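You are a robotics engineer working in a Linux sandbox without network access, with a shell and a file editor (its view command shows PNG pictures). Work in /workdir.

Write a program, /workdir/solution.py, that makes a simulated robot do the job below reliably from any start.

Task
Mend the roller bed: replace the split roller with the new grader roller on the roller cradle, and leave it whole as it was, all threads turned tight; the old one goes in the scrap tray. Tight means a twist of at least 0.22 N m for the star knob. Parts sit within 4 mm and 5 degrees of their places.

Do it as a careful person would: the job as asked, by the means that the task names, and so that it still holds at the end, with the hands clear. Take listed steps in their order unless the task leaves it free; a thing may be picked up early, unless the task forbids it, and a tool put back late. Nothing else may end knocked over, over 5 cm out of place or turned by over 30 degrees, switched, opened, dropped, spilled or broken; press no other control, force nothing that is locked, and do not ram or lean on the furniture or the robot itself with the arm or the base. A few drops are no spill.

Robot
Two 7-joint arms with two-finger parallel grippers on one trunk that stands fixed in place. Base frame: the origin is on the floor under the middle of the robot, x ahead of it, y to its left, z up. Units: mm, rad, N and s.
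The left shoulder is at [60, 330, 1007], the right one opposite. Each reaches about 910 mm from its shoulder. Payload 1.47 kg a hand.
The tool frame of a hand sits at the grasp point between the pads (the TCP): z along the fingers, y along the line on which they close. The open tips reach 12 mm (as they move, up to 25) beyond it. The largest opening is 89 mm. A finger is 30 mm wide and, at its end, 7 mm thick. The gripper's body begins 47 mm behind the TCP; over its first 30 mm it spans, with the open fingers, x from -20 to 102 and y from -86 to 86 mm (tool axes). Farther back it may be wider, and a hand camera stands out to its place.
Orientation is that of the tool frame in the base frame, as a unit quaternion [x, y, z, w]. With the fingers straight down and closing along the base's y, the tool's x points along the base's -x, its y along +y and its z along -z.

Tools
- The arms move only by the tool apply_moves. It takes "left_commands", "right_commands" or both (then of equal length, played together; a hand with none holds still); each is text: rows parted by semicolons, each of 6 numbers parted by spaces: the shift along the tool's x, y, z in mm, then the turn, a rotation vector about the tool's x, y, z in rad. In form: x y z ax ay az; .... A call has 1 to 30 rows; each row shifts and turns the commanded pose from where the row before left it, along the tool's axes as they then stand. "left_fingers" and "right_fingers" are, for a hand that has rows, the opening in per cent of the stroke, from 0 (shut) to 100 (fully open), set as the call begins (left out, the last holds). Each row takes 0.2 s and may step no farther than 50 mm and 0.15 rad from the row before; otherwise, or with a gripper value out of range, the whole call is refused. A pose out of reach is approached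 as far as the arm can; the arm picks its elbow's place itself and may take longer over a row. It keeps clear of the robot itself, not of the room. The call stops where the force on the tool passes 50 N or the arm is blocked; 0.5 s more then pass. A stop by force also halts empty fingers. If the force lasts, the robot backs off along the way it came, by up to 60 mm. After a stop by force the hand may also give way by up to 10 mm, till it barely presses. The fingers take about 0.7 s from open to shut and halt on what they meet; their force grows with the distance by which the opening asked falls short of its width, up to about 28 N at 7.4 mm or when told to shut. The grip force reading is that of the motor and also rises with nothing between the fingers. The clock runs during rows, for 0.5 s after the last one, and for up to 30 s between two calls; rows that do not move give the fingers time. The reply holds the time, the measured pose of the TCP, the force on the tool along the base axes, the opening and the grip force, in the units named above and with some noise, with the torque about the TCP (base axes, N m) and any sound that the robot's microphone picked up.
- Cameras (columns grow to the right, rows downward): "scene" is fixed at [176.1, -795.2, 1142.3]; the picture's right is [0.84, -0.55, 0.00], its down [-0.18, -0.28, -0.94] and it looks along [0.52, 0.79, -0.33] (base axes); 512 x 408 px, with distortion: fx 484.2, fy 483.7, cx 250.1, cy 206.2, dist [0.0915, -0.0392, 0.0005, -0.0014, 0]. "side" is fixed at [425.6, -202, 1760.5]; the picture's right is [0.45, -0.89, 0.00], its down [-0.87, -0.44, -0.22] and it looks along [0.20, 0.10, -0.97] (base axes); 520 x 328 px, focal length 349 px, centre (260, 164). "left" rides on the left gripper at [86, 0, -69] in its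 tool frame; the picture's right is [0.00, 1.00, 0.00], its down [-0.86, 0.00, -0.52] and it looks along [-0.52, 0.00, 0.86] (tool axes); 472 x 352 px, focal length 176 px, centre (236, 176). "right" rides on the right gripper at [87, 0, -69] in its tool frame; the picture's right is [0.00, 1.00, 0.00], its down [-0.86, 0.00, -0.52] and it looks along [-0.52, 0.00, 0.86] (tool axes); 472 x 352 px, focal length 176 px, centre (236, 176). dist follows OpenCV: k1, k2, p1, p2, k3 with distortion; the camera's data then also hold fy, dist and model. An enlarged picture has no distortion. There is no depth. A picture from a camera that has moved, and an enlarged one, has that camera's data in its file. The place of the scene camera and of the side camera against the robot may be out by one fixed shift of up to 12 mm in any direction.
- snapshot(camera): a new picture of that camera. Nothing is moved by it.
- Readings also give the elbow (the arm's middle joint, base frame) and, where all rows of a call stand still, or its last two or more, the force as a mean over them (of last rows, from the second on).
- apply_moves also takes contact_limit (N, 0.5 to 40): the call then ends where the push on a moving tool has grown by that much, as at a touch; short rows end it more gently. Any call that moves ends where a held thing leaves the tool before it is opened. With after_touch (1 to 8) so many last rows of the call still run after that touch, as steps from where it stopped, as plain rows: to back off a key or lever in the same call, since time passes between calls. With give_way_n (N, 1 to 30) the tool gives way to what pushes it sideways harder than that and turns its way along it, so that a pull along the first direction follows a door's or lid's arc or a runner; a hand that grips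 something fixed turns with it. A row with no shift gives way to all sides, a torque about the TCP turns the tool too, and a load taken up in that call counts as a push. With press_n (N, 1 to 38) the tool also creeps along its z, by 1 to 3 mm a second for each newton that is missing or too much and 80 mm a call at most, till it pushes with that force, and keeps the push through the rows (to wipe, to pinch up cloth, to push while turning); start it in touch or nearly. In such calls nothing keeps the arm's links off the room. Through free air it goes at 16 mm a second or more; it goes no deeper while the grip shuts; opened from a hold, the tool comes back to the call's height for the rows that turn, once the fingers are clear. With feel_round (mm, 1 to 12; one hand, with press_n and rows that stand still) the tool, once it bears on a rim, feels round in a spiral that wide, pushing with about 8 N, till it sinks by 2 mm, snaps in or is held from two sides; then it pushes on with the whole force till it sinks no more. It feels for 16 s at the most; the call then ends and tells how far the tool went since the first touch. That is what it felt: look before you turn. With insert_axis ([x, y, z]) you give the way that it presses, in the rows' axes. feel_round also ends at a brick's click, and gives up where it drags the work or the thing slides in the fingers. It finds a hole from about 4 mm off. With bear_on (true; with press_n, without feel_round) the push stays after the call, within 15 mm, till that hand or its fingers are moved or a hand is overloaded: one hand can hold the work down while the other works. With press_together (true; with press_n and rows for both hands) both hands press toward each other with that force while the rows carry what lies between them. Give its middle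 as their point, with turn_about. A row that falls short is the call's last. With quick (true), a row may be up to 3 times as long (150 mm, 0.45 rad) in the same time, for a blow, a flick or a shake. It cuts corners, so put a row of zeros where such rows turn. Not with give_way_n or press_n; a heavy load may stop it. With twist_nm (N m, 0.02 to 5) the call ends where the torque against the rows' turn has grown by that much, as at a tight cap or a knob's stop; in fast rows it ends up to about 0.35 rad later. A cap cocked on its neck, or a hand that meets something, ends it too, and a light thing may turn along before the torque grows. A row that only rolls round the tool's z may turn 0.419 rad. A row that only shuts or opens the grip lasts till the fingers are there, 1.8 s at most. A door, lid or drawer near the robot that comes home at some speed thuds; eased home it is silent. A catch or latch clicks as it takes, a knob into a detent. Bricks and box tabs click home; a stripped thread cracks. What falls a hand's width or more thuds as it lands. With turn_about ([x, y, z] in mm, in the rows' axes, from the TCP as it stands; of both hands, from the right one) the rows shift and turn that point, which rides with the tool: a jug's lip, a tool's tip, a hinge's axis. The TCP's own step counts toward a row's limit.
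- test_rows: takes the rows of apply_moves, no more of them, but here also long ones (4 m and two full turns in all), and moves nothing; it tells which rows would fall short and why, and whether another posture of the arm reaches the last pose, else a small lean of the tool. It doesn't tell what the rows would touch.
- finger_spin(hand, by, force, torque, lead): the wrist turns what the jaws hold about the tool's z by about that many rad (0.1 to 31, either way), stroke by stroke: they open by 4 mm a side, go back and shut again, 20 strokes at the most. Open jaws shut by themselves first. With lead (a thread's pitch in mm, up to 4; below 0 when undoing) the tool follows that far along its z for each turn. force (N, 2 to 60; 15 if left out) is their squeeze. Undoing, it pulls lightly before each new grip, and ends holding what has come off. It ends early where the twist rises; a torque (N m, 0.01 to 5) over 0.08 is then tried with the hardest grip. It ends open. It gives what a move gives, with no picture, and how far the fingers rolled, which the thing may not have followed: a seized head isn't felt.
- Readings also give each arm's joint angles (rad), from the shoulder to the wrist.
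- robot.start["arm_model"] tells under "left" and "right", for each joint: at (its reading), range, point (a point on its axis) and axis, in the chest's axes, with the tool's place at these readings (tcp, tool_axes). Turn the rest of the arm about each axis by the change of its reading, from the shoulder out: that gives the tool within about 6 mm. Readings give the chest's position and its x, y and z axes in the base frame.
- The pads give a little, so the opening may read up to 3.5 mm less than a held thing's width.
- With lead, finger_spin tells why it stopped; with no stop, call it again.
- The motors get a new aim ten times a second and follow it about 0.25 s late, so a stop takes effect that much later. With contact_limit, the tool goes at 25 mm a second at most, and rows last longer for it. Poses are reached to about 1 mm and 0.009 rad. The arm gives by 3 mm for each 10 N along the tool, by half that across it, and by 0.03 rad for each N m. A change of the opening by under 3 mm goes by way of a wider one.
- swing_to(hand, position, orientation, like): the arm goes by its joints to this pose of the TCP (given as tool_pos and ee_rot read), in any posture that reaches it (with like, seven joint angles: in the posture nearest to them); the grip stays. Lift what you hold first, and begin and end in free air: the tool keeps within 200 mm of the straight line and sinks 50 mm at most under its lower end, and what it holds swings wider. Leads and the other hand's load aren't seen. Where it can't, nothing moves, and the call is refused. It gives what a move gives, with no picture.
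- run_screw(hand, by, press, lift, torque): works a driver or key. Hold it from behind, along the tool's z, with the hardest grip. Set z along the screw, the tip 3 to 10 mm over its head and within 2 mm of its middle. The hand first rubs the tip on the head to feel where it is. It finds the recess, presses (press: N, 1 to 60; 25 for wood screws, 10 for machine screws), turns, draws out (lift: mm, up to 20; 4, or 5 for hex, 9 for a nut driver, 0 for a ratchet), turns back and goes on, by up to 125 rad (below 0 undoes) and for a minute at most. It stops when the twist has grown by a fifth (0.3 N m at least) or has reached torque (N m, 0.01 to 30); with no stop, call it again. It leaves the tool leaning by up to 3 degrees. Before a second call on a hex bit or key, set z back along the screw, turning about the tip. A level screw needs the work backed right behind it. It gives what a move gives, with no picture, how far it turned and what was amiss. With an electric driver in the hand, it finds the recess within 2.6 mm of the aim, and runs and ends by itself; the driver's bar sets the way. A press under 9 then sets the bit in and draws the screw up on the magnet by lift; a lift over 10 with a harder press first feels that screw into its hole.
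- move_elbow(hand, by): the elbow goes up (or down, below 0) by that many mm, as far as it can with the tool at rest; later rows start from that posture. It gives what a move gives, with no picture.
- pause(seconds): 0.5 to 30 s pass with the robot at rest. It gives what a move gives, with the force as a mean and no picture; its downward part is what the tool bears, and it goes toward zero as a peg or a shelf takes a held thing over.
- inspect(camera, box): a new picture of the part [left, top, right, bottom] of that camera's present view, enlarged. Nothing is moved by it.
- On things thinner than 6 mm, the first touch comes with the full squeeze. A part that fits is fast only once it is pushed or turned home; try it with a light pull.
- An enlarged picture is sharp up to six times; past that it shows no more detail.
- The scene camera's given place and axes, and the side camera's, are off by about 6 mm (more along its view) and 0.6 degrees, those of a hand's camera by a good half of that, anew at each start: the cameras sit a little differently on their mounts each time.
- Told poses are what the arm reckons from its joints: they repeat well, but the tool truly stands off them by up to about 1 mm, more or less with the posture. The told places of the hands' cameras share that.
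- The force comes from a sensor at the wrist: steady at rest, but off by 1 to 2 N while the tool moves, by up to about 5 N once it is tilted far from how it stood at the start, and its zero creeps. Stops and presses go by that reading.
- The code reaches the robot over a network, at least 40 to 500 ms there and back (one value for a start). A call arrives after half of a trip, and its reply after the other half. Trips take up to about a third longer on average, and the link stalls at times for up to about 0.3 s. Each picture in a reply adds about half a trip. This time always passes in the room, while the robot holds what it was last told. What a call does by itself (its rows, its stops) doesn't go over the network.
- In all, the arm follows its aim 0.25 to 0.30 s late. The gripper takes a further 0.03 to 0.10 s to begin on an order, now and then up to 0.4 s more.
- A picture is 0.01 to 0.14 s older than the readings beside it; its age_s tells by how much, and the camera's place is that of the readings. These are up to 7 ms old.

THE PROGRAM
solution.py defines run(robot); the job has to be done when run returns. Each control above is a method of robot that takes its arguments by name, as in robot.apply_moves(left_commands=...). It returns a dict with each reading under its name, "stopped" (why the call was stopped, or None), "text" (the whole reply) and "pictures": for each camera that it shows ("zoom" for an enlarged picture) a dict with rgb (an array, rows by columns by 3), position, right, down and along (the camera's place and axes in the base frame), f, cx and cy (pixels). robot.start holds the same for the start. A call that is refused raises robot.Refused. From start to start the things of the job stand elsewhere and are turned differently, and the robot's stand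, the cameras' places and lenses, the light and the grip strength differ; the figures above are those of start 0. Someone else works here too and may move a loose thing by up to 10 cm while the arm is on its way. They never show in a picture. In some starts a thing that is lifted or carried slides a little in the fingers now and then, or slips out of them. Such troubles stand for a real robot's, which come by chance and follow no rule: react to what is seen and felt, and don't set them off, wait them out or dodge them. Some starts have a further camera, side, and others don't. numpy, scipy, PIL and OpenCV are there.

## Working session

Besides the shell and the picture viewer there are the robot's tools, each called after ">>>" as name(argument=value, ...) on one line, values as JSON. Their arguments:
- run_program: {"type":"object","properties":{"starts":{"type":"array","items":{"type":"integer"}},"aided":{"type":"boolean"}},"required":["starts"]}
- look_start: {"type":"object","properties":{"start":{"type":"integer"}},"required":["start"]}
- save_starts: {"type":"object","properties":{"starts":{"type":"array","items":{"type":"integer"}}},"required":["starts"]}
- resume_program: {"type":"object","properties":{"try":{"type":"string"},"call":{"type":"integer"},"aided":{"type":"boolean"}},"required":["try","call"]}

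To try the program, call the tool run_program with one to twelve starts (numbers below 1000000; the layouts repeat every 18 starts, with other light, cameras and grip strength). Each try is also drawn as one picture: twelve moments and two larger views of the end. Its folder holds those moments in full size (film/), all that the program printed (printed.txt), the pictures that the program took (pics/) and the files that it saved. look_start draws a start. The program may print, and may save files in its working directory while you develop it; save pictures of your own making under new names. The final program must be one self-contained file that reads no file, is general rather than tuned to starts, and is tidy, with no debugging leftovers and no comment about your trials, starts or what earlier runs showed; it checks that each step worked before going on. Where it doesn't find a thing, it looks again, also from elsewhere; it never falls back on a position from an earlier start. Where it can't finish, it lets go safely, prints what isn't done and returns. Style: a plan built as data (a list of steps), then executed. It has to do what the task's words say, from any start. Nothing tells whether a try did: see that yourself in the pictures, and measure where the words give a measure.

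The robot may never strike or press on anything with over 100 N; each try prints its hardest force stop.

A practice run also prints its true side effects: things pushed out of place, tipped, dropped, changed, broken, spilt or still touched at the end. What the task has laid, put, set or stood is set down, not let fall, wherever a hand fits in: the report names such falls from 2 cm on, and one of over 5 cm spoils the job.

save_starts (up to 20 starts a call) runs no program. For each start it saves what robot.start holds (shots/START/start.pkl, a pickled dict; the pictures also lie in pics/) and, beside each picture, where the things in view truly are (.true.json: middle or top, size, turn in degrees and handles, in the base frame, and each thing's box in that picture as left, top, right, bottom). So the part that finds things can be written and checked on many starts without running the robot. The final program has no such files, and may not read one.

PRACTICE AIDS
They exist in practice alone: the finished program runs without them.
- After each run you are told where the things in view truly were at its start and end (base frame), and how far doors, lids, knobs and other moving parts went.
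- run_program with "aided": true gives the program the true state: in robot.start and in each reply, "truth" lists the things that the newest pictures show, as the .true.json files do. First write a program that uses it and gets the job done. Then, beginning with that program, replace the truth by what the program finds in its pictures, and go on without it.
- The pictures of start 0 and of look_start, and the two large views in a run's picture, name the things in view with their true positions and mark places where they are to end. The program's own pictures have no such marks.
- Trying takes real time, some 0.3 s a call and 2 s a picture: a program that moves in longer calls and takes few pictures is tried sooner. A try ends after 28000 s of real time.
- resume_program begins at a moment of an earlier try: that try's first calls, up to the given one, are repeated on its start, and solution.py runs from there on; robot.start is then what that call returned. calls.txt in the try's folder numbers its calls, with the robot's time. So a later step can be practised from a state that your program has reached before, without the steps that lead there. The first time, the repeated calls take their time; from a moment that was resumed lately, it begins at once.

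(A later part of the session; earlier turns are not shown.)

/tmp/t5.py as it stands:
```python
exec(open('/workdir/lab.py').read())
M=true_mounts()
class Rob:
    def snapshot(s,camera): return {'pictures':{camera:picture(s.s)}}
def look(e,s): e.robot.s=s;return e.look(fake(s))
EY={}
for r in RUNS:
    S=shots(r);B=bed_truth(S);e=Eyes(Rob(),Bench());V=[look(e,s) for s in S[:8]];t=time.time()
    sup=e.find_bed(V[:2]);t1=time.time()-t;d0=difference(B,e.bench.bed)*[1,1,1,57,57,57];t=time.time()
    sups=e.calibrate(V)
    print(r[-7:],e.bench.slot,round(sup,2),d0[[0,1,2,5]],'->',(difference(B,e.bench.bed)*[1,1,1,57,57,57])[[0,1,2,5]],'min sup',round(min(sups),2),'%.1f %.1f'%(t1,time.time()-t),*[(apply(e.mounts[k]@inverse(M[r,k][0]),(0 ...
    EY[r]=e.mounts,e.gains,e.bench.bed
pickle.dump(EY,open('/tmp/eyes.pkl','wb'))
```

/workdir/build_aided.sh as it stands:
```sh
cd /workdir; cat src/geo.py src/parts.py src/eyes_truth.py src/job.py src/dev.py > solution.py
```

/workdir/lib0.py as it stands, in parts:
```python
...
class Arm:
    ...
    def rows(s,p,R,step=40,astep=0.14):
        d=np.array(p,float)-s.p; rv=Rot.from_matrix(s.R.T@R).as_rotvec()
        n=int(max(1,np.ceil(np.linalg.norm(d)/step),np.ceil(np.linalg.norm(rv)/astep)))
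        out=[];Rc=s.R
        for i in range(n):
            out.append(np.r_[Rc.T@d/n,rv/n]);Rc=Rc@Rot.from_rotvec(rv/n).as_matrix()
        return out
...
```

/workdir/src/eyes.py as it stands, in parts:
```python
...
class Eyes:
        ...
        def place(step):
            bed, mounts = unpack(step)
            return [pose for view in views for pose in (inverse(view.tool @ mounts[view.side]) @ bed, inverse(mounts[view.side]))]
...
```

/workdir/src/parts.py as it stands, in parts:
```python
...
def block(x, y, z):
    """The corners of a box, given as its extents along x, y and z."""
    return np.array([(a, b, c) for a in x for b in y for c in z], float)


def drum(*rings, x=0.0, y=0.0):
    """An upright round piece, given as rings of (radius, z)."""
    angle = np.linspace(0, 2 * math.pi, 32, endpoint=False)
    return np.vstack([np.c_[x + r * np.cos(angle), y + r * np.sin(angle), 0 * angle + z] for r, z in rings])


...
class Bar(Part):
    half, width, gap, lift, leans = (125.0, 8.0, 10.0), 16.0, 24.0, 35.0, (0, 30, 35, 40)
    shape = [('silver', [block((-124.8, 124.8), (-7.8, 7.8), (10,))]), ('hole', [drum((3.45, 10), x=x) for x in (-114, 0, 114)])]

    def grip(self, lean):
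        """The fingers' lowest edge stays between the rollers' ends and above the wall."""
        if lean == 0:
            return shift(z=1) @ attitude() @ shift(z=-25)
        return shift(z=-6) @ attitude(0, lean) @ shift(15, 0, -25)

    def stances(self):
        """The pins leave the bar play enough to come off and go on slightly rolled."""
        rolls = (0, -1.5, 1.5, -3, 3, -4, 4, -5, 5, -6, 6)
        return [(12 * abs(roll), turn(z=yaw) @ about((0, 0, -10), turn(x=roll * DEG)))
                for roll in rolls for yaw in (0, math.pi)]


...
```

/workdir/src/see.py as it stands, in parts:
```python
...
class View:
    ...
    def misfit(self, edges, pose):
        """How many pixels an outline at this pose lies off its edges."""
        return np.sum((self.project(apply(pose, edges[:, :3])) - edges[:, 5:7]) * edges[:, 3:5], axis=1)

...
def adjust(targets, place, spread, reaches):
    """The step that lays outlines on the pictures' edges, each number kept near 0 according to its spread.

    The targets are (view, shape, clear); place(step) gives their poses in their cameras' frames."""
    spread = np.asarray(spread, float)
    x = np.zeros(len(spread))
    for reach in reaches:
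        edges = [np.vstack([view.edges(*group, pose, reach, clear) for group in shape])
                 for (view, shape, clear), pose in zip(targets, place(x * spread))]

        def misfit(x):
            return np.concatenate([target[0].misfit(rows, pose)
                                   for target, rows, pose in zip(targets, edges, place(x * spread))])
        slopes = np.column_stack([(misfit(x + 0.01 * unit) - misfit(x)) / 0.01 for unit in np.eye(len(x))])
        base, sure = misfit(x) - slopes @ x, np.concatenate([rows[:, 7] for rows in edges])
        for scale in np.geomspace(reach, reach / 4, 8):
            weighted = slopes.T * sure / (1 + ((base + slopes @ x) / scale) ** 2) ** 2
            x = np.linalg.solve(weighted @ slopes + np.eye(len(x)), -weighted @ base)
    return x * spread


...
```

View /workdir/view/m1.png

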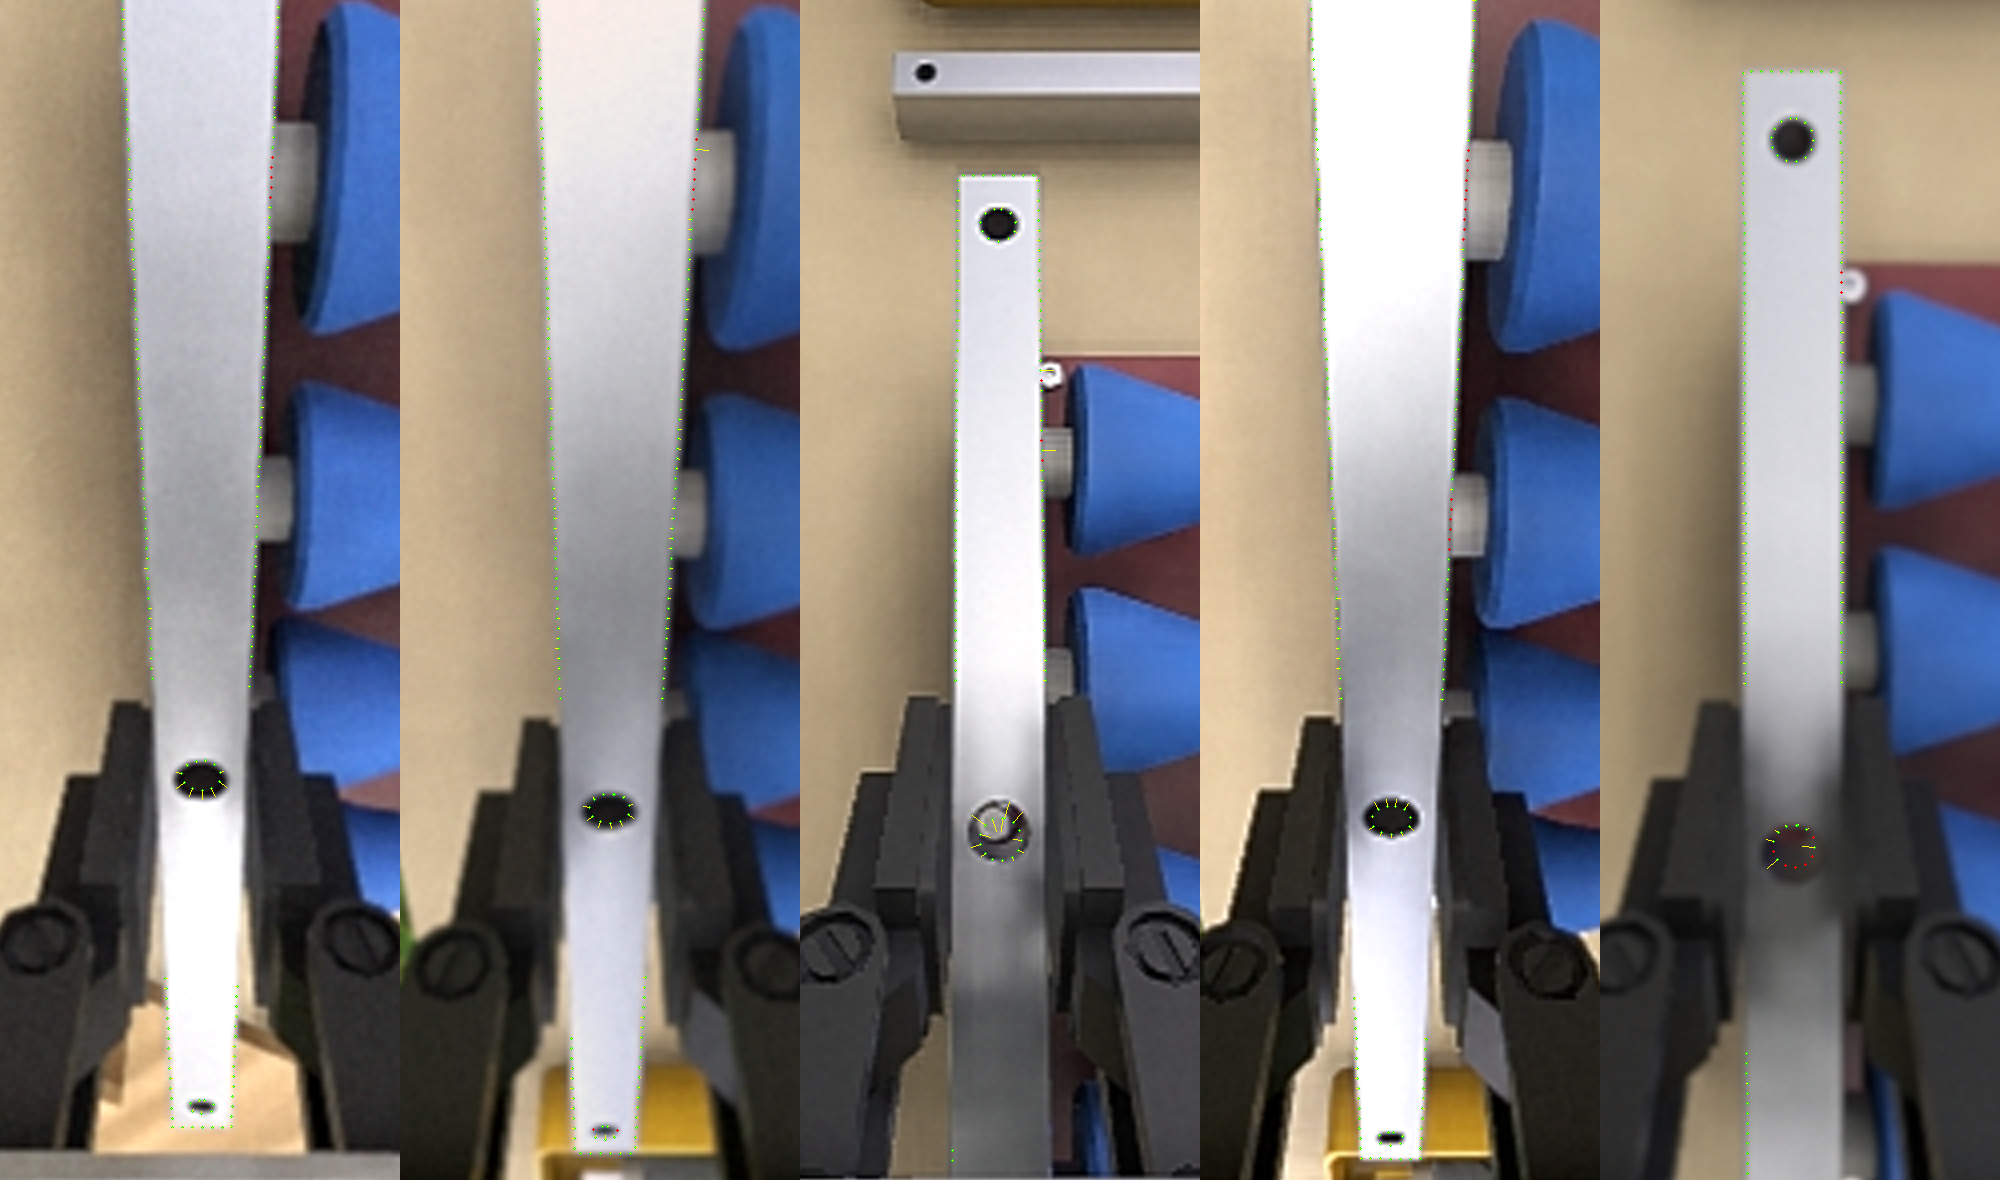

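```bash
cd /workdir && python3 - <<'E'
s=open('src/parts.py').read()
s=s.replace("""    shape = [('silver', [block((-124.8, 124.8), (-7.8, 7.8), (10,))]), ('hole', [drum((3.45, 10), x=x) for x in (-114, 0, 114)])]
""","""    shape = [('silver', [block((-124.8, 124.8), (-7.8, 7.8), (10,))]),
             ('hole', [drum((radius, 10), x=x) for x, radius in ((-114, 3.45), (0, 4.5), (114, 3.45))])]
""")
open('src/parts.py','w').write(s)
s=open('src/see.py').read()
s=s.replace("""        edges = [np.vstack([view.edges(*group, pose, reach, clear) for group in shape])
                 for (view, shape, clear), pose in zip(targets, place(x * spread))]
""","""        groups = [[view.edges(*group, pose, reach, clear) for group in shape]
                  for (view, shape, clear), pose in zip(targets, place(x * spread))]
        edges = [np.vstack(rows) for rows in groups]
        sure = np.concatenate([part[:, 7] / math.sqrt(1 + len(part) / 10) for rows in groups for part in rows])
""").replace("""        base, sure = misfit(x) - slopes @ x, np.concatenate([rows[:, 7] for rows in edges])
""","""        base = misfit(x) - slopes @ x
""").replace("weighted = slopes.T * sure /","weighted = 4 * slopes.T * sure /")
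open('src/see.py','w').write(s)
E
python3 /tmp/t5.py; python3 /tmp/t8.py knob new bar
```

```text
start14 -30.0 0.83 [-8.94 -2.71 -5.07  0.5 ] -> [-0.09 -0.12 -0.09 -0.02] min sup 0.79 3.8 0.6 [-0.27  0.24  0.03] [-0.14  0.1  -0.11]
_start7 -30.0 0.84 [ 6.18  7.19 -2.03  0.37] -> [-0.1   1.08  0.37  0.05] min sup 0.45 3.8 0.6 [-0.13 -0.6  -0.5 ] [-0.4   0.07 -0.1 ]
start19 -30.0 0.82 [-3.32 -1.21 -4.89  0.01] -> [-0.5  -0.92 -0.41 -0.07] min sup 0.67 3.7 0.6 [-1.49  0.58  0.37] [0.02 0.51 0.3 ]
start20 -30.0 0.83 [ 2.67  4.68 -3.44 -0.28] -> [-0.06  0.22 -0.15 -0.1 ] min sup 0.68 3.8 0.6 [-0.36 -0.37  0.18] [0.05 0.21 0.17]
start21 -30.0 0.83 [ 4.22 -0.65 -4.8   0.58] -> [-0.08 -0.16 -0.04 -0.02] min sup 0.71 4.1 0.7 [-0.15 -0.28  0.1 ] [-0.16 -0.1  -0.12]
start22 -30.0 0.83 [-1.55  2.69 -2.19  0.12] -> [-0.17 -0.16 -0.39 -0.1 ] min sup 0.78 4.0 0.7 [-0.33 -0.02  0.1 ] [-0.3   0.24  0.38]
start24 -30.0 0.79 [-1.14  4.54  4.84  0.18] -> [ 0.09 -0.67 -0.18 -0.05] min sup 0.72 4.0 0.7 [ 0.05 -0.19  0.31] [ 0.11  0.16 -0.07]
start26 -30.0 0.81 [ 0.32 -0.75  1.56 -0.07] -> [-0.21 -0.09 -0.06  0.  ] min sup 0.74 4.1 0.7 [-0.58 -0.2   0.08] [-0.28 -0.07 -0.01]
start27 -30.0 0.81 [-1.25  5.21  1.54  0.04] -> [-0.29  0.34  0.01 -0.09] min sup 0.78 4.3 0.7 [-0.59  0.02  0.08] [-0.63 -0.17 -0.1 ]
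start28 -30.0 0.83 [-2.89 -0.14  1.32  0.11] -> [ 0.12 -0.51 -0.12 -0.07] min sup 0.72 4.3 0.7 [-0.03 -0.02  0.09] [ 0.07  0.03 -0.01]
start30 -30.0 0.83 [-1.15  3.66 -0.95  0.05] -> [0.16 0.07 0.26 0.03] min sup 0.8 4.2 1.1 [ 0.01 -0.06 -0.15] [ 0.24 -0.01 -0.49]
start31 -30.0 0.84 [-0.23 -1.41 -3.15 -0.06] -> [-0.02  0.04  0.43 -0.  ] min sup 0.66 4.2 0.7 [-0.14 -0.15 -0.55] [-0.85  0.17 -0.16]
start33 -30.0 0.83 [ 0.44  0.69 -2.98  0.38] -> [ 0.2  -0.17 -0.25  0.03] min sup 0.8 4.5 0.9 [ 0.2  -0.08  0.21] [-0.34 -0.21  0.24]
start35 -30.0 0.81 [ 0.49 -1.69  0.02 -0.03] -> [-0.08 -0.31  0.02 -0.16] min sup 0.72 4.5 1.0 [-0.2   0.04  0.01] [-0.18  0.01 -0.08]
knob 28 
mean [-0.22 -0.04 -0.67 -0.39 -0.66  0.51  0.17  0.61 -1.18  0.62  0.42  0.3  14.48] 
std  [ 0.51  0.55  0.52  0.95  1.07  0.62  0.88  1.08  0.68  0.05  0.04  0.7  12.42] min sup [0.52 0.38]
start22 214 new roller [-1.06 -0.15  0.26 -0.29 -0.2   0.15 -0.76  0.05  0.11  0.75  0.28  0.3  -0.  ]
new 14 
mean [-0.33 -0.11  0.12 -0.02 -0.05  0.52 -0.31 -0.06 -0.4   0.71  0.4   0.01  3.99] 
std  [0.44 0.55 0.7  0.3  0.48 0.33 0.23 0.25 0.54 0.02 0.15 0.54 5.42] min sup [0.67 0.24]
_start7 225 far bar [-1.73 -0.   -0.98 -1.95  0.38  0.83  0.23 -0.39 -1.81  0.75  0.76  0.01 29.86]
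_start7 248 near bar [-1.15  0.45  0.1  -1.66 -0.59  0.41  0.5   1.04 -0.31  0.7   0.5   0.05 29.92]
_start7 250 near bar [-1.88 -0.18 -0.29 -1.74 -0.33  0.22 -0.14  0.15 -0.51  0.7   0.49  0.01 29.92]
start19 264 near bar [-1.62 -0.5  -0.98 -1.07 -0.74  0.23 -0.55  0.24 -1.21  0.81  0.    0.41 -0.24]
start28 229 far bar [ 1.46  0.38  0.33  0.21  0.62  0.65  1.25 -0.24 -0.32  0.81  0.58 -0.13 -0.24]
start33 246 far bar [-1.89  0.68 -0.57 -1.06  1.57  0.06 -0.83 -0.88 -0.63  0.66  0.76  0.1  40.13]
start33 269 near bar [-1.46 -0.57 -0.56 -0.82 -0.4   0.27 -0.64 -0.17 -0.82  0.81  0.02  0.3   0.08]
bar 30 
mean [-0.44 -0.03 -0.25 -0.45  0.27  0.48  0.01 -0.3  -0.73  0.74  0.41  0.06 16.61] 
std  [ 0.82  0.44  0.59  0.61  0.53  0.49  0.56  0.46  0.54  0.05  0.34  0.14 15.77] min sup [0.66 0.  ]
```

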